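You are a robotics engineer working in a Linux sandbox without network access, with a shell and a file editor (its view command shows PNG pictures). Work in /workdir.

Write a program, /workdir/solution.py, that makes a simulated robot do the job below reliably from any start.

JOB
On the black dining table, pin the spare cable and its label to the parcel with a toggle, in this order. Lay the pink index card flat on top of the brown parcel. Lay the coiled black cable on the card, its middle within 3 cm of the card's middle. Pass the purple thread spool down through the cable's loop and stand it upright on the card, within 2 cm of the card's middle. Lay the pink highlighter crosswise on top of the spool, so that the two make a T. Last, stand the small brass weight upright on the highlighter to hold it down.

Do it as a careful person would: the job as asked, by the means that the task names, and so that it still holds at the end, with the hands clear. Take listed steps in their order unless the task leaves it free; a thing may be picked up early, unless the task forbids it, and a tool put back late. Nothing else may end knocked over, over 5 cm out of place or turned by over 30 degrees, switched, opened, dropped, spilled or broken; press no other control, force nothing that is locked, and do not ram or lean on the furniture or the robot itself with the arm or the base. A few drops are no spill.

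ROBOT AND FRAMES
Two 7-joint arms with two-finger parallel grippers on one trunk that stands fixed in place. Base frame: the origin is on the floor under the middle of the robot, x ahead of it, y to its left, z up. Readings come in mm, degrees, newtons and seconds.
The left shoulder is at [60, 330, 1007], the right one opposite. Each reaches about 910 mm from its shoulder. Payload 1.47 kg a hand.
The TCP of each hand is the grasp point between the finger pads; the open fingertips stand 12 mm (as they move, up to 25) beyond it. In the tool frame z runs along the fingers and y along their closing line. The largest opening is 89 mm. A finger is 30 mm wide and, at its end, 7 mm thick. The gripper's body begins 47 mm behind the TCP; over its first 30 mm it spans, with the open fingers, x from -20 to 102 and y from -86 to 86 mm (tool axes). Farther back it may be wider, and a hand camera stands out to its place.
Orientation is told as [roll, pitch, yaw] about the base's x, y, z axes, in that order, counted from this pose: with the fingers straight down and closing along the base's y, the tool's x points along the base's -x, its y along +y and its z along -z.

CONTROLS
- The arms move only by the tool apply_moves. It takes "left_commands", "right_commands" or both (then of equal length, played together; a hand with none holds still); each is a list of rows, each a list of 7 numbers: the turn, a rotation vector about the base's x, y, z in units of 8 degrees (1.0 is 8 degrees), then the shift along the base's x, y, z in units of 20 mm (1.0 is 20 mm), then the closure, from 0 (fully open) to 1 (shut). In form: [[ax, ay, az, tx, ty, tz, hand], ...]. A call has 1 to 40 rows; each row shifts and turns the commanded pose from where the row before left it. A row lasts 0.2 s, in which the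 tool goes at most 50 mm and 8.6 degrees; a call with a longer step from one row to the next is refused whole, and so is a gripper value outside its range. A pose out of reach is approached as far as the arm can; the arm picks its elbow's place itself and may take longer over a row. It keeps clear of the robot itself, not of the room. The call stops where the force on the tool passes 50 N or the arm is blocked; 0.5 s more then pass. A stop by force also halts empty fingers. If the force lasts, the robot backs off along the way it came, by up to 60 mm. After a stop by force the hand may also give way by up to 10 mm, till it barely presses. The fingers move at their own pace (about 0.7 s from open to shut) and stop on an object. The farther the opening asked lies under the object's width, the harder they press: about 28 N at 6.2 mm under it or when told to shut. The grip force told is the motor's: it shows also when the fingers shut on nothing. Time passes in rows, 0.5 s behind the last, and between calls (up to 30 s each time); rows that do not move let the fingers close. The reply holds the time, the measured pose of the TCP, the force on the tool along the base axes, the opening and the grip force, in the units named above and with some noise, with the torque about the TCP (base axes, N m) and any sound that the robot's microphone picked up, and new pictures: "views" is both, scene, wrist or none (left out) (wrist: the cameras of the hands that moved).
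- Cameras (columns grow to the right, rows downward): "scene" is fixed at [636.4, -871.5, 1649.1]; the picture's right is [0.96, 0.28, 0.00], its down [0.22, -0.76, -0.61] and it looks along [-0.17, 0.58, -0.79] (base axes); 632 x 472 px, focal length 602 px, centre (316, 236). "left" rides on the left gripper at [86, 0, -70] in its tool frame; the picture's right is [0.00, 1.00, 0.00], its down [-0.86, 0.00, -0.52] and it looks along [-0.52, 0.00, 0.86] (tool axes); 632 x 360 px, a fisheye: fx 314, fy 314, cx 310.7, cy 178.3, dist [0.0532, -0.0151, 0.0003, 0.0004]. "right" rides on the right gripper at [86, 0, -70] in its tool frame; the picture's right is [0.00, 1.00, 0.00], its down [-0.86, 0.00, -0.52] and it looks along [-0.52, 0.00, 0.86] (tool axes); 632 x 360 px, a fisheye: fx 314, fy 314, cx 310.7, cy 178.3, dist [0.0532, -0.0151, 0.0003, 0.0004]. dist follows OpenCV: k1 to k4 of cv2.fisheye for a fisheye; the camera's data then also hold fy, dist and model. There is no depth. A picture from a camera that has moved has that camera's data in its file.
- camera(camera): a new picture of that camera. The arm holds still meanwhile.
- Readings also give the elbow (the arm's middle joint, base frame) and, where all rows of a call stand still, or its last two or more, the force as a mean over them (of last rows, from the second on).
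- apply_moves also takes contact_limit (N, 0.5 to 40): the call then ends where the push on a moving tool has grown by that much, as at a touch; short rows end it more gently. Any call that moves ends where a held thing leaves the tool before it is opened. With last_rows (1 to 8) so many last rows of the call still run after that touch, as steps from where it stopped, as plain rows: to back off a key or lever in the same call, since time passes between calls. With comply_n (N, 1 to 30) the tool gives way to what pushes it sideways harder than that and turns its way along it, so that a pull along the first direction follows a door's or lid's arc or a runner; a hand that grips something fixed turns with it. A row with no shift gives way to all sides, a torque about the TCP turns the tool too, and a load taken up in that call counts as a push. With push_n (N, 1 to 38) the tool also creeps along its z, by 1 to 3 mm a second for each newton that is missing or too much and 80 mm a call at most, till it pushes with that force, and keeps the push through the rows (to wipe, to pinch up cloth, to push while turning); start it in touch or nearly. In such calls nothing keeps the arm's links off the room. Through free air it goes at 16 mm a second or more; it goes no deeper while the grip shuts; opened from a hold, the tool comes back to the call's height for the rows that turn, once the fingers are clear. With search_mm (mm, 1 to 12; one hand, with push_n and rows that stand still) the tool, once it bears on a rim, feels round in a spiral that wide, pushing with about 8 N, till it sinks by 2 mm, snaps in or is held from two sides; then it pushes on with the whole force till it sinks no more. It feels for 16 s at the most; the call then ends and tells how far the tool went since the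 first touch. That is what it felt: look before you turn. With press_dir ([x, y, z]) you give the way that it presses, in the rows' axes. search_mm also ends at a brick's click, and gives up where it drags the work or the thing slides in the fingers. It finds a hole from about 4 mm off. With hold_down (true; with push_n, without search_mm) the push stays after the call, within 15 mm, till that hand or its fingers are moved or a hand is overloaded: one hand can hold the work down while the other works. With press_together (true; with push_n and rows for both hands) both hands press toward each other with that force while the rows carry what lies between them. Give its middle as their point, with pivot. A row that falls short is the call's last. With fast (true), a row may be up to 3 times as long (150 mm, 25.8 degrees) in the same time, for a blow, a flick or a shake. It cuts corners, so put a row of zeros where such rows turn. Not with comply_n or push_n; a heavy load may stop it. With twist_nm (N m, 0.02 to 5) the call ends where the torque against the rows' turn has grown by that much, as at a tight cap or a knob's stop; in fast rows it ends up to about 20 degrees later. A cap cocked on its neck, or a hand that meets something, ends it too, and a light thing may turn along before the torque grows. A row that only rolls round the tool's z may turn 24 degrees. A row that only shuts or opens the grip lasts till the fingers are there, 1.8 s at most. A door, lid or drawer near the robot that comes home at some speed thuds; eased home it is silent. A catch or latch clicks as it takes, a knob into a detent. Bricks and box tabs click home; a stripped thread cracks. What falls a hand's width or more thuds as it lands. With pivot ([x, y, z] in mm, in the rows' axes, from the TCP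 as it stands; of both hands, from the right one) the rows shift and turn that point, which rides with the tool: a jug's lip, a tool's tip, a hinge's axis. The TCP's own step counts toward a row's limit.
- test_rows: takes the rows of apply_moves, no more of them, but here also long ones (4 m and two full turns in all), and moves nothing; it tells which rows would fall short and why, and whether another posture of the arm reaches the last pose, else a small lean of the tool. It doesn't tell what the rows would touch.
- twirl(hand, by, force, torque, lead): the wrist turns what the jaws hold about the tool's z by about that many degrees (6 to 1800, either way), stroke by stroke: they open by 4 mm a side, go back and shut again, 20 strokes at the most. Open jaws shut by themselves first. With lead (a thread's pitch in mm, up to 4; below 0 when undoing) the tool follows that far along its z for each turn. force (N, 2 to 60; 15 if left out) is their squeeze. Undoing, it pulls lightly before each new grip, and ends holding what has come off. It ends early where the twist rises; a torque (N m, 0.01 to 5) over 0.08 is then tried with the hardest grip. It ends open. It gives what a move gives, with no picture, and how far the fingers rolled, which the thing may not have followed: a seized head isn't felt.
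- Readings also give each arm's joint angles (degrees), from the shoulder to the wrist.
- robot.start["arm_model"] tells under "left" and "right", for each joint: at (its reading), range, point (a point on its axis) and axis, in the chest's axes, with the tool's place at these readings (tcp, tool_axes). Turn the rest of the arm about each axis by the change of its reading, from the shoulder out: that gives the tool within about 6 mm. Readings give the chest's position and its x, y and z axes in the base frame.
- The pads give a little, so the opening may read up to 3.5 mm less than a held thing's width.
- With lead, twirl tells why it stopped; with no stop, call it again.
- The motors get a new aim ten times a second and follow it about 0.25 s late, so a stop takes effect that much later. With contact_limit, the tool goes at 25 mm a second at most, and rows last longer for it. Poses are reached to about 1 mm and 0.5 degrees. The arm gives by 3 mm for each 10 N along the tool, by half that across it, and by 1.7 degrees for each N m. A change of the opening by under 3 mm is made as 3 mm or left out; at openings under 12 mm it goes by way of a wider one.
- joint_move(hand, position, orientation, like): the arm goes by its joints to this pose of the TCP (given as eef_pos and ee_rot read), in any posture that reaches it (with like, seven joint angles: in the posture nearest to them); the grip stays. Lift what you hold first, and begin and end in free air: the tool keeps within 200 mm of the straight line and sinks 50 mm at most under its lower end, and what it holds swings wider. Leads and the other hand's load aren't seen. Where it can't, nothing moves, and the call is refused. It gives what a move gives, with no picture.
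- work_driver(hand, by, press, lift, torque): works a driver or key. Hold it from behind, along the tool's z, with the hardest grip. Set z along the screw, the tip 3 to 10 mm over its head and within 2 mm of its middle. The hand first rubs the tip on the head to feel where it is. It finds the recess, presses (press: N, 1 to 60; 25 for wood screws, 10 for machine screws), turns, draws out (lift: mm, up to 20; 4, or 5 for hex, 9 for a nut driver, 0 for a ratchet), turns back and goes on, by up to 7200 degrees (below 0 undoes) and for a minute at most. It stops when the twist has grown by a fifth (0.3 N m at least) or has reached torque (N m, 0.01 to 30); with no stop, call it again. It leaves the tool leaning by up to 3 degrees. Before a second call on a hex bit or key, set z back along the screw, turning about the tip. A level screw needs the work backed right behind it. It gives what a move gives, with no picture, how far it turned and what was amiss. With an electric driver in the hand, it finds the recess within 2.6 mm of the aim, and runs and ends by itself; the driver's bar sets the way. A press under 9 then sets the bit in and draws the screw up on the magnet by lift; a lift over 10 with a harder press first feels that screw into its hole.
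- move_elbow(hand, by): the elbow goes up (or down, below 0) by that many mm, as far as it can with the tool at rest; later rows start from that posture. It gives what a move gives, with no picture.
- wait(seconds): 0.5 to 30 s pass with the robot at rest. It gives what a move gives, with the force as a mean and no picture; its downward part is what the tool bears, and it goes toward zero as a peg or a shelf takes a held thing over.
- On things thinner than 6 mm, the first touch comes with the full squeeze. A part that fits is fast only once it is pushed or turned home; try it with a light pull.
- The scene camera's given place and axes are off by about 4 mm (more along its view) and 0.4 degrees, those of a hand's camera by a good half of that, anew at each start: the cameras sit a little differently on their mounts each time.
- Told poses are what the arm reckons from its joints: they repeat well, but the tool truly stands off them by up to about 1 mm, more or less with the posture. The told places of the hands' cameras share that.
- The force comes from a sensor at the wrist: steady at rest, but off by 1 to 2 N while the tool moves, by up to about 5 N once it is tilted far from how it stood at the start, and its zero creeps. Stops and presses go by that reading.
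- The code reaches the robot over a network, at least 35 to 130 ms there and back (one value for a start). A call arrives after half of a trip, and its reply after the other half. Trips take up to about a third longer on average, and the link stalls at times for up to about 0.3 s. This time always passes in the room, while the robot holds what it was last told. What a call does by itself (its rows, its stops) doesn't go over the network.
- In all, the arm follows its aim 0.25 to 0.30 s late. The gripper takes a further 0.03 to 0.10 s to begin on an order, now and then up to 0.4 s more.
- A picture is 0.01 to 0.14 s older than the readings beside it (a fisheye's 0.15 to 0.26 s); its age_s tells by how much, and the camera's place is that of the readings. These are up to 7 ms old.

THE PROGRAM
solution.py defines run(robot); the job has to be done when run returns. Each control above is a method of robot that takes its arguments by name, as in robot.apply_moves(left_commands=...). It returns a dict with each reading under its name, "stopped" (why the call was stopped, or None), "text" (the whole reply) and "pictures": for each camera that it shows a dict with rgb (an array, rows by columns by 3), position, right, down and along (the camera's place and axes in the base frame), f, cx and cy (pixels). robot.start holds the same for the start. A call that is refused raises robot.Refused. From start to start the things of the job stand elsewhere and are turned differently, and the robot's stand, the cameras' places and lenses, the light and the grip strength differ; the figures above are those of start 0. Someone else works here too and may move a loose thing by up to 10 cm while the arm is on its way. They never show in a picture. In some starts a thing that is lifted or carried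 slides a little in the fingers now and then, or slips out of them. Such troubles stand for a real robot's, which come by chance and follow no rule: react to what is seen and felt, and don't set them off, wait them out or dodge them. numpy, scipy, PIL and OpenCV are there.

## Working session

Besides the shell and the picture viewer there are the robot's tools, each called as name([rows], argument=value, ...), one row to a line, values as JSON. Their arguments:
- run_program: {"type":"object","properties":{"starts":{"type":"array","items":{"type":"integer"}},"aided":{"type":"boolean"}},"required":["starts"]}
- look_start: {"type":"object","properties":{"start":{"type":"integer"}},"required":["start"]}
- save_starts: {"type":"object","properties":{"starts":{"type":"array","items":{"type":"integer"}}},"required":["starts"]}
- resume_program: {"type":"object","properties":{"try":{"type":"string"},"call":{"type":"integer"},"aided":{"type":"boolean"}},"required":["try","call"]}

Start 0 reads:
clock: 0.0
left_eef_pos: [459.0, 53.8, 964.8]
left_ee_rot: [0.0, 0.1, 0.0]
left_ft_force: [0.0, 0.0, 0.0]
left_wrist_torque: [0.0, 0.0, 0.0]
left_finger_gap: 88.9
left_grasp_force: 0.0
left_joint angles: [21.9, 3.3, 13.0, 113.6, -0.7, 63.3, -144.8]
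left_elbow: [119.2, 294.0, 1297.1]
right_eef_pos: [276.2, -667.1, 975.7]
right_ee_rot: [0.0, 0.0, 0.0]
right_ft_force: [0.0, 0.0, 0.0]
right_wrist_torque: [0.0, 0.0, 0.0]
right_finger_gap: 88.9
right_grasp_force: 0.0
right_joint angles: [-38.8, -14.1, -17.2, 129.6, -4.6, 64.0, 126.5]
right_elbow: [33.1, -328.0, 1303.0]
chest position: [-0.0, -0.1, 1007.0]
chest axes: [[1.0, -0.0002, 0.0], [0.0002, 1.0, 0.0], [0.0, 0.0, 1.0]]
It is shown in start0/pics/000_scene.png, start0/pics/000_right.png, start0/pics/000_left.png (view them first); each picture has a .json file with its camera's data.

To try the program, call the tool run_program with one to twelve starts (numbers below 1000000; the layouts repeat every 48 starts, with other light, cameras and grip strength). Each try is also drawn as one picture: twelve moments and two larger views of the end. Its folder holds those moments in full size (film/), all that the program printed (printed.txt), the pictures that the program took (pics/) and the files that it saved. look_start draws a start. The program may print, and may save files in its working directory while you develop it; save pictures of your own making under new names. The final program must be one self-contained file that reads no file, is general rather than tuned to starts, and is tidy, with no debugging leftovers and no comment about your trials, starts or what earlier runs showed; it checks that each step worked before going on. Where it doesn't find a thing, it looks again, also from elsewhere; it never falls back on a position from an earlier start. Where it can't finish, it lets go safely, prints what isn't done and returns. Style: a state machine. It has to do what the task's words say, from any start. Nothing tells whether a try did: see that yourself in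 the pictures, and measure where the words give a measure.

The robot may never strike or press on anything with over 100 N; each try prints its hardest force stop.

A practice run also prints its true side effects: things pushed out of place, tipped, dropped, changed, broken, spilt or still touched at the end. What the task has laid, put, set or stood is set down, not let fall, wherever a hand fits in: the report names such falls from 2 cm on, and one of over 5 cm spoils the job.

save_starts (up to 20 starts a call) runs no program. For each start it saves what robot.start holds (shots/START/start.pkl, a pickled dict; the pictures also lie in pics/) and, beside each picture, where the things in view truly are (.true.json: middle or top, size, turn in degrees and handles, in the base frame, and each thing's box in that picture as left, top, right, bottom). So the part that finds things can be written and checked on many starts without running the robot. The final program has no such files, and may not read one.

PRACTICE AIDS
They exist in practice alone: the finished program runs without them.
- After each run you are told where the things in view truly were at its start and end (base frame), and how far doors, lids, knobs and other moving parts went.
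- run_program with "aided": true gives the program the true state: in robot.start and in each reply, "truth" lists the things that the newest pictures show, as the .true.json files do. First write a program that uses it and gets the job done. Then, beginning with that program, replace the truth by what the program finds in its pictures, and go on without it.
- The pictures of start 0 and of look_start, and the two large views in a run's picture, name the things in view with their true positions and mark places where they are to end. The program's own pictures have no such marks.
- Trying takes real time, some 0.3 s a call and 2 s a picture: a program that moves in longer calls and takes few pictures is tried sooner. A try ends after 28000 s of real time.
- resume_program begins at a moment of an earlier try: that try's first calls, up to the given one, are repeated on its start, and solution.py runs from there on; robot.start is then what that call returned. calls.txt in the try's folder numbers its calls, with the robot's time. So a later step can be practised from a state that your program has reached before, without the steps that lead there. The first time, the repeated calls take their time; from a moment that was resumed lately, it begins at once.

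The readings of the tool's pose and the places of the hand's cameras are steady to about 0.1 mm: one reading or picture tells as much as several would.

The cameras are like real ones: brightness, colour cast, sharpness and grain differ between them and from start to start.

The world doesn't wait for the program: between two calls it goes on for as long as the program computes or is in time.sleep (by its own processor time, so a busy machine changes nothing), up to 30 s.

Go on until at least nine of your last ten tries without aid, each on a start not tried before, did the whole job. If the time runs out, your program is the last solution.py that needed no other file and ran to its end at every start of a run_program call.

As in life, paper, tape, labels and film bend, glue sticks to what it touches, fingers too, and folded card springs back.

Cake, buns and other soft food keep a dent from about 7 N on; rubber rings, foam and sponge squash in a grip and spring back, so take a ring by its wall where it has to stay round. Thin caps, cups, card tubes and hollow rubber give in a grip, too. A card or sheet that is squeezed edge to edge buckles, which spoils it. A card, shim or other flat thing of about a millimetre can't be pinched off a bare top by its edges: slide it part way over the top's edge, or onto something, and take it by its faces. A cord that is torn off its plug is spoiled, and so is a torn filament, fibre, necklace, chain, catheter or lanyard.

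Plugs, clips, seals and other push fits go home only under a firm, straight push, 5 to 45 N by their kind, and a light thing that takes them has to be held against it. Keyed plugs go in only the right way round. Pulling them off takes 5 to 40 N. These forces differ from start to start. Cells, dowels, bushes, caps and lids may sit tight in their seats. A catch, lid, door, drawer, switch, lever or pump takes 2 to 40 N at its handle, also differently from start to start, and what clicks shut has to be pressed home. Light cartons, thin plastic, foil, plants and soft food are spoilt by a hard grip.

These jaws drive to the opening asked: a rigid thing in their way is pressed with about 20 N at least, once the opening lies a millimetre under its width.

```bash
cd /workdir; ls -laR . | head -50; cat start0/pics/*.json; nproc; free -g; python3 -c "import cv2, scipy, numpy; print(cv2.__version__, scipy.__version__, numpy.__version__)"
```

```text
.:
total 16
drwxr-xr-x  4 agent agent 4096 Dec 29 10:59 .
drwxr-xr-x 22 root  root  4096 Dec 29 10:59 ..
drwxr-xr-x  2 agent agent 4096 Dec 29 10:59 pics
drwxr-xr-x  3 agent agent 4096 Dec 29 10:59 start0

./pics:
total 8
drwxr-xr-x 2 agent agent 4096 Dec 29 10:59 .
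drwxr-xr-x 4 agent agent 4096 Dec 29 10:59 ..

./start0:
total 12
drwxr-xr-x 3 agent agent 4096 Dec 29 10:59 .
drwxr-xr-x 4 agent agent 4096 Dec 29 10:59 ..
drwxr-xr-x 2 agent agent 4096 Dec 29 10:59 pics

./start0/pics:
total 1044
drwxr-xr-x 2 agent agent   4096 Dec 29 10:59 .
drwxr-xr-x 3 agent agent   4096 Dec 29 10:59 ..
-rw-r--r-- 1 agent agent    269 Jan  1  1970 000_left.json
-rw-r--r-- 1 agent agent 303917 Jan  1  1970 000_left.png
-rw-r--r-- 1 agent agent    272 Jan  1  1970 000_right.json
-rw-r--r-- 1 agent agent 343986 Jan  1  1970 000_right.png
-rw-r--r-- 1 agent agent    195 Jan  1  1970 000_scene.json
-rw-r--r-- 1 agent agent 393590 Jan  1  1970 000_scene.png
{"position": [374.8, 54.6, 1035.1], "right": [-0.0001, 1.0, -0.002], "down": [0.8564, 0.0012, 0.5163], "along": [0.5163, -0.0016, -0.8564], "f": 314.0, "cx": 310.7, "cy": 178.3, "fy": 314.0, "dist": [0.0532, -0.0151, 0.0003, 0.0004], "model": "fisheye", "age_s": 0.231}{"position": [190.4, -667.4, 1045.4], "right": [-0.0009, 1.0, -0.0009], "down": [0.8558, 0.0012, 0.5173], "along": [0.5173, -0.0003, -0.8558], "f": 314.0, "cx": 310.7, "cy": 178.3, "fy": 314.0, "dist": [0.0532, -0.0151, 0.0003, 0.0004], "model": "fisheye", "age_s": 0.152}{"position": [636.4, -871.5, 1649.1], "right": [0.9604, 0.2785, 0.0], "down": [0.2214, -0.7635, -0.6067], "along": [-0.169, 0.5827, -0.7949], "f": 601.7, "cx": 316.0, "cy": 236.0, "age_s": 0.045}2
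               total        used        free      shared  buff/cache   available
Mem:               3           0           3           0           0           3
Swap:              0           0           0
4.12.0 1.16.1 2.3.5
```

View /workdir/start0/pics/000_scene.png

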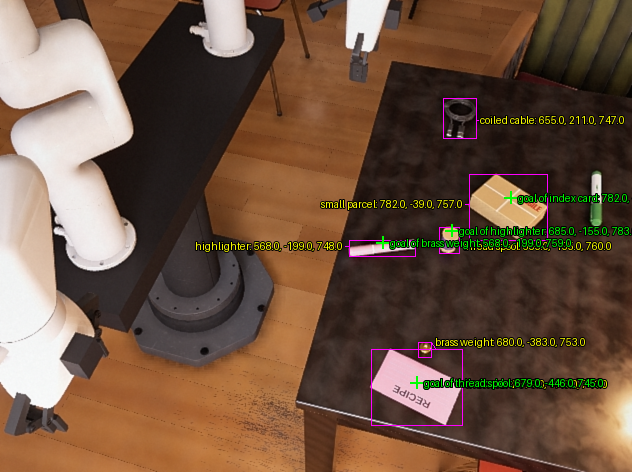

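View /workdir/start0/pics/000_right.png

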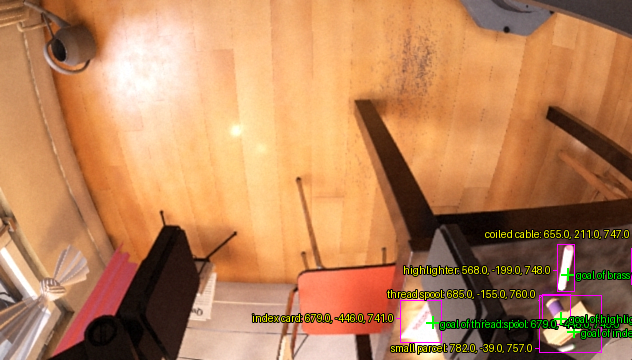

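View /workdir/start0/pics/000_left.png

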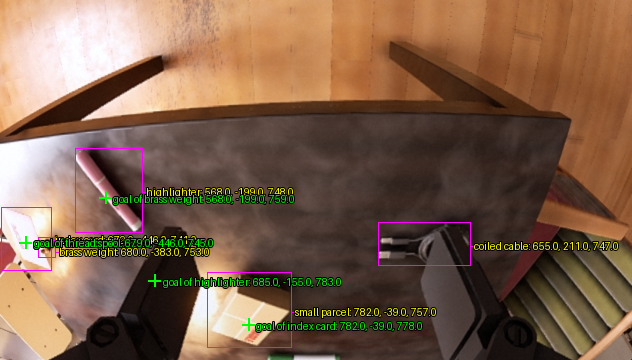

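save_starts(starts=[0,1,2,3,4,5,6,7,8,9,10,11,12,13,14,15,16,17,18,19])

```text
shots/0: start.pkl, pics/000_scene.true.json, pics/000_right.true.json, pics/000_left.true.json
shots/1: start.pkl, pics/000_scene.true.json, pics/000_right.true.json, pics/000_left.true.json
shots/2: start.pkl, pics/000_scene.true.json, pics/000_right.true.json, pics/000_left.true.json
shots/3: start.pkl, pics/000_scene.true.json, pics/000_right.true.json, pics/000_left.true.json
shots/4: start.pkl, pics/000_scene.true.json, pics/000_right.true.json, pics/000_left.true.json
shots/5: start.pkl, pics/000_scene.true.json, pics/000_right.true.json, pics/000_left.true.json
shots/6: start.pkl, pics/000_scene.true.json, pics/000_right.true.json, pics/000_left.true.json
shots/7: start.pkl, pics/000_scene.true.json, pics/000_right.true.json, pics/000_left.true.json
shots/8: start.pkl, pics/000_scene.true.json, pics/000_right.true.json, pics/000_left.true.json
shots/9: start.pkl, pics/000_scene.true.json, pics/000_right.true.json, pics/000_left.true.json
shots/10: start.pkl, pics/000_scene.true.json, pics/000_right.true.json, pics/000_left.true.json
shots/11: start.pkl, pics/000_scene.true.json, pics/000_right.true.json, pics/000_left.true.json
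shots/12: start.pkl, pics/000_scene.true.json, pics/000_right.true.json, pics/000_left.true.json
shots/13: start.pkl, pics/000_scene.true.json, pics/000_right.true.json, pics/000_left.true.json
shots/14: start.pkl, pics/000_scene.true.json, pics/000_right.true.json, pics/000_left.true.json
shots/15: start.pkl, pics/000_scene.true.json, pics/000_right.true.json, pics/000_left.true.json
shots/16: start.pkl, pics/000_scene.true.json, pics/000_right.true.json, pics/000_left.true.json
shots/17: start.pkl, pics/000_scene.true.json, pics/000_right.true.json, pics/000_left.true.json
shots/18: start.pkl, pics/000_scene.true.json, pics/000_right.true.json, pics/000_left.true.json
shots/19: start.pkl, pics/000_scene.true.json, pics/000_right.true.json, pics/000_left.true.json
```

```bash
cd /workdir; ls shots/0 shots/0/pics; cat shots/0/pics/000_scene.true.json; echo; python3 -c "
import pickle
s=pickle.load(open('shots/0/start.pkl','rb'))
for k,v in s.items():
    if k=='pictures':
        for c,p in v.items(): print(c,{a:(b if a!='rgb' else b.shape) for a,b in p.items()})
    else: print(k,repr(v))
"
```

```text
shots/0:
pics
start.pkl

shots/0/pics:
000_left.json
000_left.png
000_left.true.json
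000_right.json
000_right.png
000_right.true.json
000_scene.json
000_scene.png
000_scene.true.json
{"time_s": 0.0, "things": [{"name": "index card", "centre": [679.0, -446.0, 741.0], "size": [127.0, 76.0, 2.0], "yaw": 168.0, "tilt": 0, "foot_top_z": [740.0, 742.0], "box": [371, 349, 462, 425]}, {"name": "small parcel", "centre": [782.0, -39.0, 757.0], "size": [120.0, 80.0, 35.0], "yaw": -29.0, "tilt": 0, "foot_top_z": [740.0, 775.0], "box": [469, 174, 547, 240]}, {"name": "coiled cable", "centre": [655.0, 211.0, 747.0], "size": [112.0, 69.0, 14.0], "yaw": -90.0, "tilt": 0, "foot_top_z": [740.0, 754.0], "box": [443, 98, 476, 138]}, {"name": "thread spool", "centre": [685.0, -155.0, 760.0], "size": [30.0, 29.0, 40.0], "yaw": -113.0, "tilt": 0, "foot_top_z": [740.0, 780.0], "box": [439, 227, 459, 253]}, {"name": "highlighter", "centre": [568.0, -199.0, 748.0], "size": [122.0, 17.0, 17.0], "yaw": -155.0, "tilt": 0, "foot_top_z": [740.0, 757.0], "box": [349, 240, 415, 256]}, {"name": "brass weight", "centre": [680.0, -383.0, 753.0], "size": [19.0, 19.0, 27.0], "yaw": 156.0, "tilt": 0, "foot_top_z": [740.0, 767.0], "box": [418, 342, 431, 357]}]}
stopped None
text 'clock: 0.0\nleft_eef_pos: [459.0, 53.8, 964.8]\nleft_ee_rot: [0.0, 0.1, 0.0]\nleft_ft_force: [0.0, 0.0, 0.0]\nleft_wrist_torque: [0.0, 0.0, 0.0]\nleft_finger_gap: 88.9\nleft_grasp_force: 0.0\nleft_joint angles: [21.9, 3.3, 13.0, 113.6, -0.7, 63.3, -144.8]\nleft_elbow: [119.2, 294.0, 1297.1]\nright_eef_pos: [276.2, -667.1, 975.7]\nright_ee_rot: [0.0, 0.0, 0.0]\nright_ft_force: [0.0, 0.0, 0.0]\nright_wrist_torque: [0.0, 0.0, 0.0]\nright_finger_gap: 88.9\nright_grasp_force: 0.0\nright_joint angles: [-38.8, -14.1, -17.2, 129.6, -4.6, 64.0, 126.5]\nright_elbow: [33.1, -328.0, 1303.0]\nchest position: [-0.0, -0.1, 1007.0]\nchest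 axes: [[1.0, -0.0002, 0.0], [0.0002, 1.0, 0.0], [0.0, 0.0, 1.0]]'
clock 0.0
left_eef_pos [459.0, 53.8, 964.8]
left_ee_rot [0.0, 0.1, 0.0]
left_ft_force [0.0, 0.0, 0.0]
left_wrist_torque [0.0, 0.0, 0.0]
left_finger_gap 88.9
left_grasp_force 0.0
left_joint angles [21.9, 3.3, 13.0, 113.6, -0.7, 63.3, -144.8]
left_elbow [119.2, 294.0, 1297.1]
right_eef_pos [276.2, -667.1, 975.7]
right_ee_rot [0.0, 0.0, 0.0]
right_ft_force [0.0, 0.0, 0.0]
right_wrist_torque [0.0, 0.0, 0.0]
right_finger_gap 88.9
right_grasp_force 0.0
right_joint angles [-38.8, -14.1, -17.2, 129.6, -4.6, 64.0, 126.5]
right_elbow [33.1, -328.0, 1303.0]
chest position [-0.0, -0.1, 1007.0]
chest axes [[1.0, -0.0002, 0.0], [0.0002, 1.0, 0.0], [0.0, 0.0, 1.0]]
scene {'position': array([ 636.4, -871.5, 1649.1]), 'right': array([0.9604, 0.2785, 0.    ]), 'down': array([ 0.2214, -0.7635, -0.6067]), 'along': array([-0.169 ,  0.5827, -0.7949]), 'f': 601.7, 'cx': 316.0, 'cy': 236.0, 'age_s': 0.045, 'rgb': (472, 632, 3)}
right {'position': array([ 190.4, -667.4, 1045.4]), 'right': array([-9.e-04,  1.e+00, -9.e-04]), 'down': array([0.8558, 0.0012, 0.5173]), 'along': array([ 5.173e-01, -3.000e-04, -8.558e-01]), 'f': 314.0, 'cx': 310.7, 'cy': 178.3, 'fy': 314.0, 'dist': array([ 0.0532, -0.0151,  0.0003,  0.0004]), 'model': 'fisheye', 'age_s': 0.152, 'rgb': (360, 632, 3)}
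left {'position': array([ 374.8,   54.6, 1035.1]), 'right': array([-1.e-04,  1.e+00, -2.e-03]), 'down': array([0.8564, 0.0012, 0.5163]), 'along': array([ 0.5163, -0.0016, -0.8564]), 'f': 314.0, 'cx': 310.7, 'cy': 178.3, 'fy': 314.0, 'dist': array([ 0.0532, -0.0151,  0.0003,  0.0004]), 'model': 'fisheye', 'age_s': 0.231, 'rgb': (360, 632, 3)}
arm_model {'left': {'at': [21.94, 3.28, 12.95, 113.57, -0.73, 63.26, -144.82], 'range': [[-175.0, 175.0], [-116.0, 118.0], [-175.0, 175.0], [-3.0, 181.0], [-175.0, 175.0], [-95.0, 178.0], [-175.0, 175.0]], 'point': [[60.0, 330.0, 0.0], [60.0, 330.0, 0.0], [75.6, 323.7, 292.5], [118.5, 293.7, 289.6], [397.4, 98.0, 204.5], [397.4, 98.0, 204.5], [459.4, 54.1, 107.5]], 'axis': [[0.0, 0.0, -1.0], [0.3737, 0.9276, 0.0], [-0.0531, 0.0214, -0.9984], [0.5717, 0.8203, -0.0128], [-0.7292, 0.5152, 0.4504], [0.5765, 0.8171, -0.0015], [0.0013, 0.0009, 1.0]], 'slides': [False, False, False, False, False, False, False], 'tcp': [459.2, 54.0, -42.3], 'tool_axes': [[-1.0, 0.0005, 0.0013], [0.0005, 1.0, -0.0009], [-0.0013, -0.0009, -1.0]]}, 'right': {'at': [-38.8, -14.09, -17.17, 129.59, -4.56, 63.99, 126.52], 'range': [[-175.0, 175.0], [-116.0, 118.0], [-175.0, 175.0], [-3.0, 181.0], [-175.0, 175.0], [-95.0, 178.0], [-175.0, 175.0]], 'point': [[60.0, -330.0, 0.0], [60.0, -330.0, 0.0], [4.4, -285.3, 284.2], [32.6, -327.9, 296.4], [231.0, -606.1, 215.5], [231.0, -606.1, 215.5], [276.2, -667.1, 118.5]], 'axis': [[0.0, 0.0, 1.0], [0.6266, 0.7793, 0.0], [-0.1897, 0.1526, 0.9699], [0.8218, 0.5652, 0.0719], [0.5349, -0.722, -0.4389], [0.8037, 0.5951, 0.0005], [0.0001, 0.0006, -1.0]], 'slides': [False, False, False, False, False, False, False], 'tcp': [276.3, -667.0, -31.3], 'tool_axes': [[-1.0, 0.0, -0.0001], [0.0, 1.0, 0.0006], [0.0001, 0.0006, -1.0]]}}
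```

save_starts(starts=[20,21,22,23,24,25,26,27,28,29,30,31,32,33,34,35,36,37,38,39])

```text
shots/20: start.pkl, pics/000_scene.true.json, pics/000_right.true.json, pics/000_left.true.json
shots/21: start.pkl, pics/000_scene.true.json, pics/000_right.true.json, pics/000_left.true.json
shots/22: start.pkl, pics/000_scene.true.json, pics/000_right.true.json, pics/000_left.true.json
shots/23: start.pkl, pics/000_scene.true.json, pics/000_right.true.json, pics/000_left.true.json
shots/24: start.pkl, pics/000_scene.true.json, pics/000_right.true.json, pics/000_left.true.json
shots/25: start.pkl, pics/000_scene.true.json, pics/000_right.true.json, pics/000_left.true.json
shots/26: start.pkl, pics/000_scene.true.json, pics/000_right.true.json, pics/000_left.true.json
shots/27: start.pkl, pics/000_scene.true.json, pics/000_right.true.json, pics/000_left.true.json
shots/28: start.pkl, pics/000_scene.true.json, pics/000_right.true.json, pics/000_left.true.json
shots/29: start.pkl, pics/000_scene.true.json, pics/000_right.true.json, pics/000_left.true.json
shots/30: start.pkl, pics/000_scene.true.json, pics/000_right.true.json, pics/000_left.true.json
shots/31: start.pkl, pics/000_scene.true.json, pics/000_right.true.json, pics/000_left.true.json
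shots/32: start.pkl, pics/000_scene.true.json, pics/000_right.true.json, pics/000_left.true.json
shots/33: start.pkl, pics/000_scene.true.json, pics/000_right.true.json, pics/000_left.true.json
shots/34: start.pkl, pics/000_scene.true.json, pics/000_right.true.json, pics/000_left.true.json
shots/35: start.pkl, pics/000_scene.true.json, pics/000_right.true.json, pics/000_left.true.json
shots/36: start.pkl, pics/000_scene.true.json, pics/000_right.true.json, pics/000_left.true.json
shots/37: start.pkl, pics/000_scene.true.json, pics/000_right.true.json, pics/000_left.true.json
shots/38: start.pkl, pics/000_scene.true.json, pics/000_right.true.json, pics/000_left.true.json
shots/39: start.pkl, pics/000_scene.true.json, pics/000_right.true.json, pics/000_left.true.json
```

```bash
cd /workdir; mkdir -p dev view; cat > dev/mont.py <<'E'
import cv2,sys,numpy as np
def mont(files,out,cols=3,scale=1.0,labels=None):
    ims=[]
    for i,f in enumerate(files):
        im=cv2.imread(f) if isinstance(f,str) else f.copy()
        if scale!=1: im=cv2.resize(im,None,fx=scale,fy=scale,interpolation=cv2.INTER_CUBIC if scale>1 else cv2.INTER_AREA)
        if labels: cv2.putText(im,str(labels[i]),(4,16),0,0.55,(0,255,0),2)
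        ims.append(im)
    h=max(i.shape[0] for i in ims); w=max(i.shape[1] for i in ims)
    rows=(len(ims)+cols-1)//cols
    M=np.zeros((rows*h,cols*w,3),np.uint8)
    for k,i in enumerate(ims): M[k//cols*h:k//cols*h+i.shape[0],k%cols*w:k%cols*w+i.shape[1]]=i
    cv2.imwrite(out,M)
E
python3 -c "
import sys; sys.path.insert(0,'dev')
from mont import *
mont(['shots/%d/pics/000_scene.png'%i for i in range(9)],'view/a.png',3,1,list(range(9)))
mont(['shots/%d/pics/000_scene.png'%i for i in range(9,18)],'view/b.png',3,1,list(range(9,18)))
"
python3 - <<'E'
import json,pickle
for i in range(20):
    t=json.load(open(f'shots/{i}/pics/000_scene.true.json'))
    s=pickle.load(open(f'shots/{i}/start.pkl','rb'))
    print(i,'L',s['left_eef_pos'],'R',s['right_eef_pos'],'cam',s['pictures']['scene']['position'] if 'pictures' in s else s['scene']['position'], s['chest position'])
    for th in t['things']: print('   ',th['name'],th['centre'],th['size'],th['yaw'],th['tilt'],th['foot_top_z'])
E
```

```text
0 L [459.0, 53.8, 964.8] R [276.2, -667.1, 975.7] cam [ 636.4 -871.5 1649.1] [-0.0, -0.1, 1007.0]
    index card [679.0, -446.0, 741.0] [127.0, 76.0, 2.0] 168.0 0 [740.0, 742.0]
    small parcel [782.0, -39.0, 757.0] [120.0, 80.0, 35.0] -29.0 0 [740.0, 775.0]
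    coiled cable [655.0, 211.0, 747.0] [112.0, 69.0, 14.0] -90.0 0 [740.0, 754.0]
    thread spool [685.0, -155.0, 760.0] [30.0, 29.0, 40.0] -113.0 0 [740.0, 780.0]
    highlighter [568.0, -199.0, 748.0] [122.0, 17.0, 17.0] -155.0 0 [740.0, 757.0]
    brass weight [680.0, -383.0, 753.0] [19.0, 19.0, 27.0] 156.0 0 [740.0, 767.0]
1 L [529.5, 204.5, 984.7] R [492.2, -188.1, 975.1] cam [ 947.5  387.1 1482.8] [-0.0, -0.2, 1007.0]
    index card [651.0, -189.0, 741.0] [127.0, 76.0, 2.0] -38.0 0 [740.0, 742.0]
    small parcel [586.0, 191.0, 757.0] [120.0, 80.0, 35.0] -88.0 0 [740.0, 775.0]
    coiled cable [821.0, 10.0, 747.0] [112.0, 69.0, 14.0] -90.0 0 [740.0, 754.0]
    thread spool [587.0, 31.0, 760.0] [30.0, 29.0, 40.0] -53.0 0 [740.0, 780.0]
    highlighter [517.0, -88.0, 748.0] [122.0, 17.0, 17.0] -98.0 0 [740.0, 757.0]
    brass weight [670.0, -56.0, 753.0] [19.0, 19.0, 27.0] -11.0 0 [740.0, 767.0]
    marker pen [901.0, 140.0, 749.0] [135.0, 20.0, 18.0] -90.0 0 [740.0, 758.0]
2 L [489.7, 212.5, 968.1] R [535.9, -174.2, 961.1] cam [1095.3  322.9 1320.9] [-0.0, -0.2, 1007.1]
    index card [461.0, -218.0, 741.0] [127.0, 76.0, 2.0] 116.0 0 [740.0, 742.0]
    small parcel [577.0, 54.0, 757.0] [120.0, 80.0, 35.0] 128.0 0 [740.0, 775.0]
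    coiled cable [428.0, 232.0, 747.0] [112.0, 69.0, 14.0] -90.0 0 [740.0, 754.0]
    thread spool [422.0, 105.0, 760.0] [30.0, 29.0, 40.0] -163.0 0 [740.0, 780.0]
    highlighter [391.0, -24.0, 748.0] [122.0, 17.0, 17.0] -10.0 0 [740.0, 757.0]
    brass weight [796.0, 32.0, 753.0] [19.0, 19.0, 27.0] 125.0 0 [740.0, 767.0]
    marker pen [801.0, 190.0, 749.0] [135.0, 20.0, 18.0] -90.0 0 [740.0, 758.0]
3 L [432.4, 166.3, 1024.7] R [376.3, -269.7, 1065.9] cam [1105.8 -412.6 1402.2] [-0.0, 0.1, 1006.9]
    index card [658.0, -193.0, 741.0] [127.0, 76.0, 2.0] 97.0 0 [740.0, 742.0]
    small parcel [790.0, 125.0, 757.0] [120.0, 80.0, 35.0] 119.0 0 [740.0, 775.0]
    coiled cable [636.0, 82.0, 747.0] [112.0, 69.0, 14.0] -90.0 0 [740.0, 754.0]
    thread spool [787.0, -216.0, 760.0] [30.0, 29.0, 40.0] -99.0 0 [740.0, 780.0]
    highlighter [506.0, 54.0, 748.0] [122.0, 17.0, 17.0] -122.0 0 [740.0, 757.0]
    brass weight [700.0, -363.0, 753.0] [19.0, 19.0, 27.0] -126.0 0 [740.0, 767.0]
4 L [471.3, 136.7, 1023.5] R [411.8, -210.7, 1028.3] cam [1032.6  430.2 1504.9] [0.1, 0.0, 1007.1]
    index card [636.0, -309.0, 741.0] [127.0, 76.0, 2.0] -28.0 0 [740.0, 742.0]
    small parcel [906.0, -169.0, 757.0] [120.0, 80.0, 35.0] 65.0 0 [740.0, 775.0]
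    coiled cable [690.0, -115.0, 747.0] [112.0, 69.0, 14.0] -90.0 0 [740.0, 754.0]
    thread spool [587.0, -89.0, 760.0] [30.0, 29.0, 40.0] -50.0 0 [740.0, 780.0]
    highlighter [627.0, 199.0, 748.0] [122.0, 17.0, 17.0] 1.0 0 [740.0, 757.0]
    brass weight [611.0, -154.0, 753.0] [19.0, 19.0, 27.0] -122.0 0 [740.0, 767.0]
5 L [442.9, 134.3, 1050.7] R [403.9, -225.0, 1052.7] cam [ 996.1 -704.9 1334.8] [-0.0, 0.0, 1007.0]
    index card [567.0, -380.0, 741.0] [127.0, 76.0, 2.0] 68.0 0 [740.0, 742.0]
    small parcel [802.0, 64.0, 757.0] [120.0, 80.0, 35.0] 62.0 0 [740.0, 775.0]
    coiled cable [632.0, -50.0, 747.0] [112.0, 69.0, 14.0] -90.0 0 [740.0, 754.0]
    thread spool [520.0, -246.0, 760.0] [30.0, 29.0, 40.0] -131.0 0 [740.0, 780.0]
    highlighter [595.0, 77.0, 748.0] [122.0, 17.0, 17.0] -38.0 0 [740.0, 757.0]
    brass weight [829.0, -71.0, 753.0] [19.0, 19.0, 27.0] 33.0 0 [740.0, 767.0]
6 L [407.6, 218.8, 1040.8] R [417.1, -202.0, 1028.8] cam [ 897.9 -651.5 1345.3] [0.0, -0.1, 1007.1]
    index card [631.0, -249.0, 741.0] [127.0, 76.0, 2.0] -173.0 0 [740.0, 742.0]
    small parcel [551.0, 147.0, 757.0] [120.0, 80.0, 35.0] 155.0 0 [740.0, 775.0]
    coiled cable [713.0, 186.0, 747.0] [112.0, 69.0, 14.0] -90.0 0 [740.0, 754.0]
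    thread spool [734.0, -179.0, 760.0] [30.0, 29.0, 40.0] -47.0 0 [740.0, 780.0]
    highlighter [472.0, 271.0, 748.0] [122.0, 17.0, 17.0] 178.0 0 [740.0, 757.0]
    brass weight [811.0, -127.0, 753.0] [19.0, 19.0, 27.0] -8.0 0 [740.0, 767.0]
7 L [616.2, 146.0, 965.8] R [527.4, -232.8, 976.3] cam [1136.4 -137.1 1625.3] [-0.1, 0.2, 1007.1]
    index card [540.0, -416.0, 741.0] [127.0, 76.0, 2.0] -115.0 0 [740.0, 742.0]
    small parcel [647.0, -219.0, 757.0] [120.0, 80.0, 35.0] 159.0 0 [740.0, 775.0]
    coiled cable [807.0, 93.0, 747.0] [112.0, 69.0, 14.0] -90.0 0 [740.0, 754.0]
    thread spool [577.0, -35.0, 760.0] [30.0, 29.0, 40.0] 167.0 0 [740.0, 780.0]
    highlighter [473.0, 232.0, 748.0] [122.0, 17.0, 17.0] -74.0 0 [740.0, 757.0]
    brass weight [691.0, -394.0, 753.0] [19.0, 19.0, 27.0] 2.0 0 [740.0, 767.0]
    marker pen [901.0, 40.0, 749.0] [135.0, 20.0, 18.0] -90.0 0 [740.0, 758.0]
8 L [426.7, 177.8, 1052.1] R [403.3, -227.3, 1065.1] cam [1012.9 -486.  1509.4] [0.1, -0.0, 1007.0]
    index card [536.0, -302.0, 741.0] [127.0, 76.0, 2.0] 103.0 0 [740.0, 742.0]
    small parcel [828.0, -86.0, 757.0] [120.0, 80.0, 35.0] -95.0 0 [740.0, 775.0]
    coiled cable [711.0, 205.0, 747.0] [112.0, 69.0, 14.0] -90.0 0 [740.0, 754.0]
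    thread spool [737.0, -159.0, 760.0] [30.0, 29.0, 40.0] 112.0 0 [740.0, 780.0]
    highlighter [534.0, 165.0, 748.0] [122.0, 17.0, 17.0] 110.0 0 [740.0, 757.0]
    brass weight [756.0, -379.0, 753.0] [19.0, 19.0, 27.0] -155.0 0 [740.0, 767.0]
9 L [439.6, 143.3, 1022.0] R [442.0, -229.6, 990.8] cam [1275.   -15.4 1325.6] [0.2, 0.2, 1007.1]
    index card [683.0, -245.0, 741.0] [127.0, 76.0, 2.0] 91.0 0 [740.0, 742.0]
    small parcel [732.0, -55.0, 757.0] [120.0, 80.0, 35.0] -102.0 0 [740.0, 775.0]
    coiled cable [777.0, 154.0, 747.0] [112.0, 69.0, 14.0] -90.0 0 [740.0, 754.0]
    thread spool [739.0, -200.0, 760.0] [30.0, 29.0, 40.0] 174.0 0 [740.0, 780.0]
    highlighter [535.0, 175.0, 748.0] [122.0, 17.0, 17.0] -73.0 0 [740.0, 757.0]
    brass weight [845.0, -120.0, 753.0] [19.0, 19.0, 27.0] 52.0 0 [740.0, 767.0]
10 L [456.9, 72.2, 1027.2] R [466.1, -404.4, 977.2] cam [1227.    31.2 1521.2] [-0.1, 0.1, 1007.2]
    index card [624.0, -200.0, 741.0] [127.0, 76.0, 2.0] -165.0 0 [740.0, 742.0]
    small parcel [776.0, -44.0, 757.0] [120.0, 80.0, 35.0] -113.0 0 [740.0, 775.0]
    coiled cable [873.0, 203.0, 747.0] [112.0, 69.0, 14.0] -90.0 0 [740.0, 754.0]
    thread spool [520.0, -341.0, 760.0] [30.0, 29.0, 40.0] -53.0 0 [740.0, 780.0]
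    highlighter [499.0, -78.0, 748.0] [122.0, 17.0, 17.0] -144.0 0 [740.0, 757.0]
    brass weight [574.0, -267.0, 753.0] [19.0, 19.0, 27.0] -165.0 0 [740.0, 767.0]
11 L [453.1, 237.7, 1011.3] R [480.1, -630.2, 983.9] cam [1166.8  -10.  1605.2] [-0.1, -0.1, 1007.0]
    index card [713.0, -162.0, 741.0] [127.0, 76.0, 2.0] -114.0 0 [740.0, 742.0]
    small parcel [746.0, 10.0, 757.0] [120.0, 80.0, 35.0] 10.0 0 [740.0, 775.0]
    coiled cable [667.0, 185.0, 747.0] [112.0, 69.0, 14.0] -90.0 0 [740.0, 754.0]
    thread spool [522.0, 37.0, 760.0] [30.0, 29.0, 40.0] 50.0 0 [740.0, 780.0]
    highlighter [529.0, 226.0, 748.0] [122.0, 17.0, 17.0] 77.0 0 [740.0, 757.0]
    brass weight [842.0, 91.0, 753.0] [19.0, 19.0, 27.0] 22.0 0 [740.0, 767.0]
12 L [441.3, 139.9, 1027.7] R [407.5, -220.0, 1049.2] cam [1129.6  135.7 1585.3] [-0.1, -0.1, 1007.0]
    index card [615.0, -310.0, 741.0] [127.0, 76.0, 2.0] -107.0 0 [740.0, 742.0]
    small parcel [851.0, -151.0, 757.0] [120.0, 80.0, 35.0] 1.0 0 [740.0, 775.0]
    coiled cable [726.0, 218.0, 747.0] [112.0, 69.0, 14.0] -90.0 0 [740.0, 754.0]
    thread spool [560.0, -42.0, 760.0] [30.0, 29.0, 40.0] 22.0 0 [740.0, 780.0]
    highlighter [458.0, 210.0, 748.0] [122.0, 17.0, 17.0] 96.0 0 [740.0, 757.0]
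    brass weight [570.0, -194.0, 753.0] [19.0, 19.0, 27.0] 88.0 0 [740.0, 767.0]
13 L [445.4, 125.6, 1012.8] R [316.6, -637.3, 1065.6] cam [1097.1 -808.  1377.9] [0.0, -0.1, 1007.0]
    index card [597.0, -455.0, 741.0] [127.0, 76.0, 2.0] 90.0 0 [740.0, 742.0]
    small parcel [739.0, -106.0, 757.0] [120.0, 80.0, 35.0] 112.0 0 [740.0, 775.0]
    coiled cable [573.0, 230.0, 747.0] [112.0, 69.0, 14.0] -90.0 0 [740.0, 754.0]
    thread spool [411.0, 69.0, 760.0] [30.0, 29.0, 40.0] 0.0 0 [740.0, 780.0]
    highlighter [530.0, -171.0, 748.0] [122.0, 17.0, 17.0] 91.0 0 [740.0, 757.0]
    brass weight [863.0, -61.0, 753.0] [19.0, 19.0, 27.0] 161.0 0 [740.0, 767.0]
14 L [450.3, 270.3, 1040.1] R [435.2, -157.1, 1034.5] cam [ 973.7 -557.9 1403. ] [-0.1, -0.0, 1007.0]
    index card [575.0, -191.0, 741.0] [127.0, 76.0, 2.0] -135.0 0 [740.0, 742.0]
    small parcel [864.0, -102.0, 757.0] [120.0, 80.0, 35.0] -166.0 0 [740.0, 775.0]
    coiled cable [503.0, 90.0, 747.0] [112.0, 69.0, 14.0] -90.0 0 [740.0, 754.0]
    thread spool [805.0, 38.0, 760.0] [30.0, 29.0, 40.0] -172.0 0 [740.0, 780.0]
    highlighter [633.0, 273.0, 748.0] [122.0, 17.0, 17.0] -169.0 0 [740.0, 757.0]
    brass weight [701.0, -14.0, 753.0] [19.0, 19.0, 27.0] 103.0 0 [740.0, 767.0]
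15 L [420.4, 193.7, 1019.4] R [438.9, -148.8, 1063.1] cam [ 901.3 -296.9 1514.4] [0.1, 0.1, 1006.9]
    index card [375.0, 8.0, 741.0] [127.0, 76.0, 2.0] 169.0 0 [740.0, 742.0]
    small parcel [624.0, -27.0, 757.0] [120.0, 80.0, 35.0] 84.0 0 [740.0, 775.0]
    coiled cable [653.0, 381.0, 747.0] [112.0, 69.0, 14.0] -90.0 0 [740.0, 754.0]
    thread spool [414.0, -215.0, 760.0] [30.0, 29.0, 40.0] 68.0 0 [740.0, 780.0]
    highlighter [265.0, 262.0, 748.0] [122.0, 17.0, 17.0] -101.0 0 [740.0, 757.0]
    brass weight [735.0, -74.0, 753.0] [19.0, 19.0, 27.0] 5.0 0 [740.0, 767.0]
    marker pen [701.0, 190.0, 749.0] [135.0, 20.0, 18.0] -90.0 0 [740.0, 758.0]
16 L [415.5, 203.5, 1050.1] R [440.5, -243.7, 1055.6] cam [ 952.3 -354.9 1622.8] [-0.0, -0.1, 1007.1]
    index card [634.0, -266.0, 741.0] [127.0, 76.0, 2.0] 178.0 0 [740.0, 742.0]
    small parcel [679.0, 40.0, 757.0] [120.0, 80.0, 35.0] -112.0 0 [740.0, 775.0]
    coiled cable [766.0, 259.0, 747.0] [112.0, 69.0, 14.0] -90.0 0 [740.0, 754.0]
    thread spool [640.0, -175.0, 760.0] [30.0, 29.0, 40.0] 164.0 0 [740.0, 780.0]
    highlighter [510.0, 262.0, 748.0] [122.0, 17.0, 17.0] 29.0 0 [740.0, 757.0]
    brass weight [681.0, -386.0, 753.0] [19.0, 19.0, 27.0] 112.0 0 [740.0, 767.0]
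17 L [435.4, 156.3, 1038.7] R [424.7, -185.3, 1059.1] cam [1149.4  316.  1782.1] [0.1, -0.0, 1007.0]
    index card [544.0, -278.0, 741.0] [127.0, 76.0, 2.0] 111.0 0 [740.0, 742.0]
    small parcel [464.0, -51.0, 757.0] [120.0, 80.0, 35.0] -90.0 0 [740.0, 775.0]
    coiled cable [603.0, 181.0, 747.0] [112.0, 69.0, 14.0] -90.0 0 [740.0, 754.0]
    thread spool [566.0, -22.0, 760.0] [30.0, 29.0, 40.0] 153.0 0 [740.0, 780.0]
    highlighter [742.0, -7.0, 748.0] [122.0, 17.0, 17.0] 83.0 0 [740.0, 757.0]
    brass weight [764.0, -148.0, 753.0] [19.0, 19.0, 27.0] 111.0 0 [740.0, 767.0]
18 L [457.1, 214.6, 968.9] R [487.3, -223.8, 1001.0] cam [1187.5 -445.9 1443.4] [-0.0, 0.1, 1007.0]
    index card [530.0, -361.0, 741.0] [127.0, 76.0, 2.0] -82.0 0 [740.0, 742.0]
    small parcel [788.0, -46.0, 757.0] [120.0, 80.0, 35.0] 3.0 0 [740.0, 775.0]
    coiled cable [671.0, 274.0, 747.0] [112.0, 69.0, 14.0] -90.0 0 [740.0, 754.0]
    thread spool [784.0, 64.0, 760.0] [30.0, 29.0, 40.0] -20.0 0 [740.0, 780.0]
    highlighter [597.0, 162.0, 748.0] [122.0, 17.0, 17.0] 175.0 0 [740.0, 757.0]
    brass weight [887.0, -219.0, 753.0] [19.0, 19.0, 27.0] 168.0 0 [740.0, 767.0]
19 L [456.0, 78.7, 1006.5] R [451.7, -269.0, 974.6] cam [1011.9 -561.7 1414.8] [0.2, -0.2, 1007.0]
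    index card [585.0, -297.0, 741.0] [127.0, 76.0, 2.0] 133.0 0 [740.0, 742.0]
    small parcel [808.0, -53.0, 757.0] [120.0, 80.0, 35.0] 15.0 0 [740.0, 775.0]
    coiled cable [641.0, 175.0, 747.0] [112.0, 69.0, 14.0] -90.0 0 [740.0, 754.0]
    thread spool [558.0, 53.0, 760.0] [30.0, 29.0, 40.0] -31.0 0 [740.0, 780.0]
    highlighter [495.0, -128.0, 748.0] [122.0, 17.0, 17.0] 157.0 0 [740.0, 757.0]
    brass weight [705.0, -388.0, 753.0] [19.0, 19.0, 27.0] 22.0 0 [740.0, 767.0]
```

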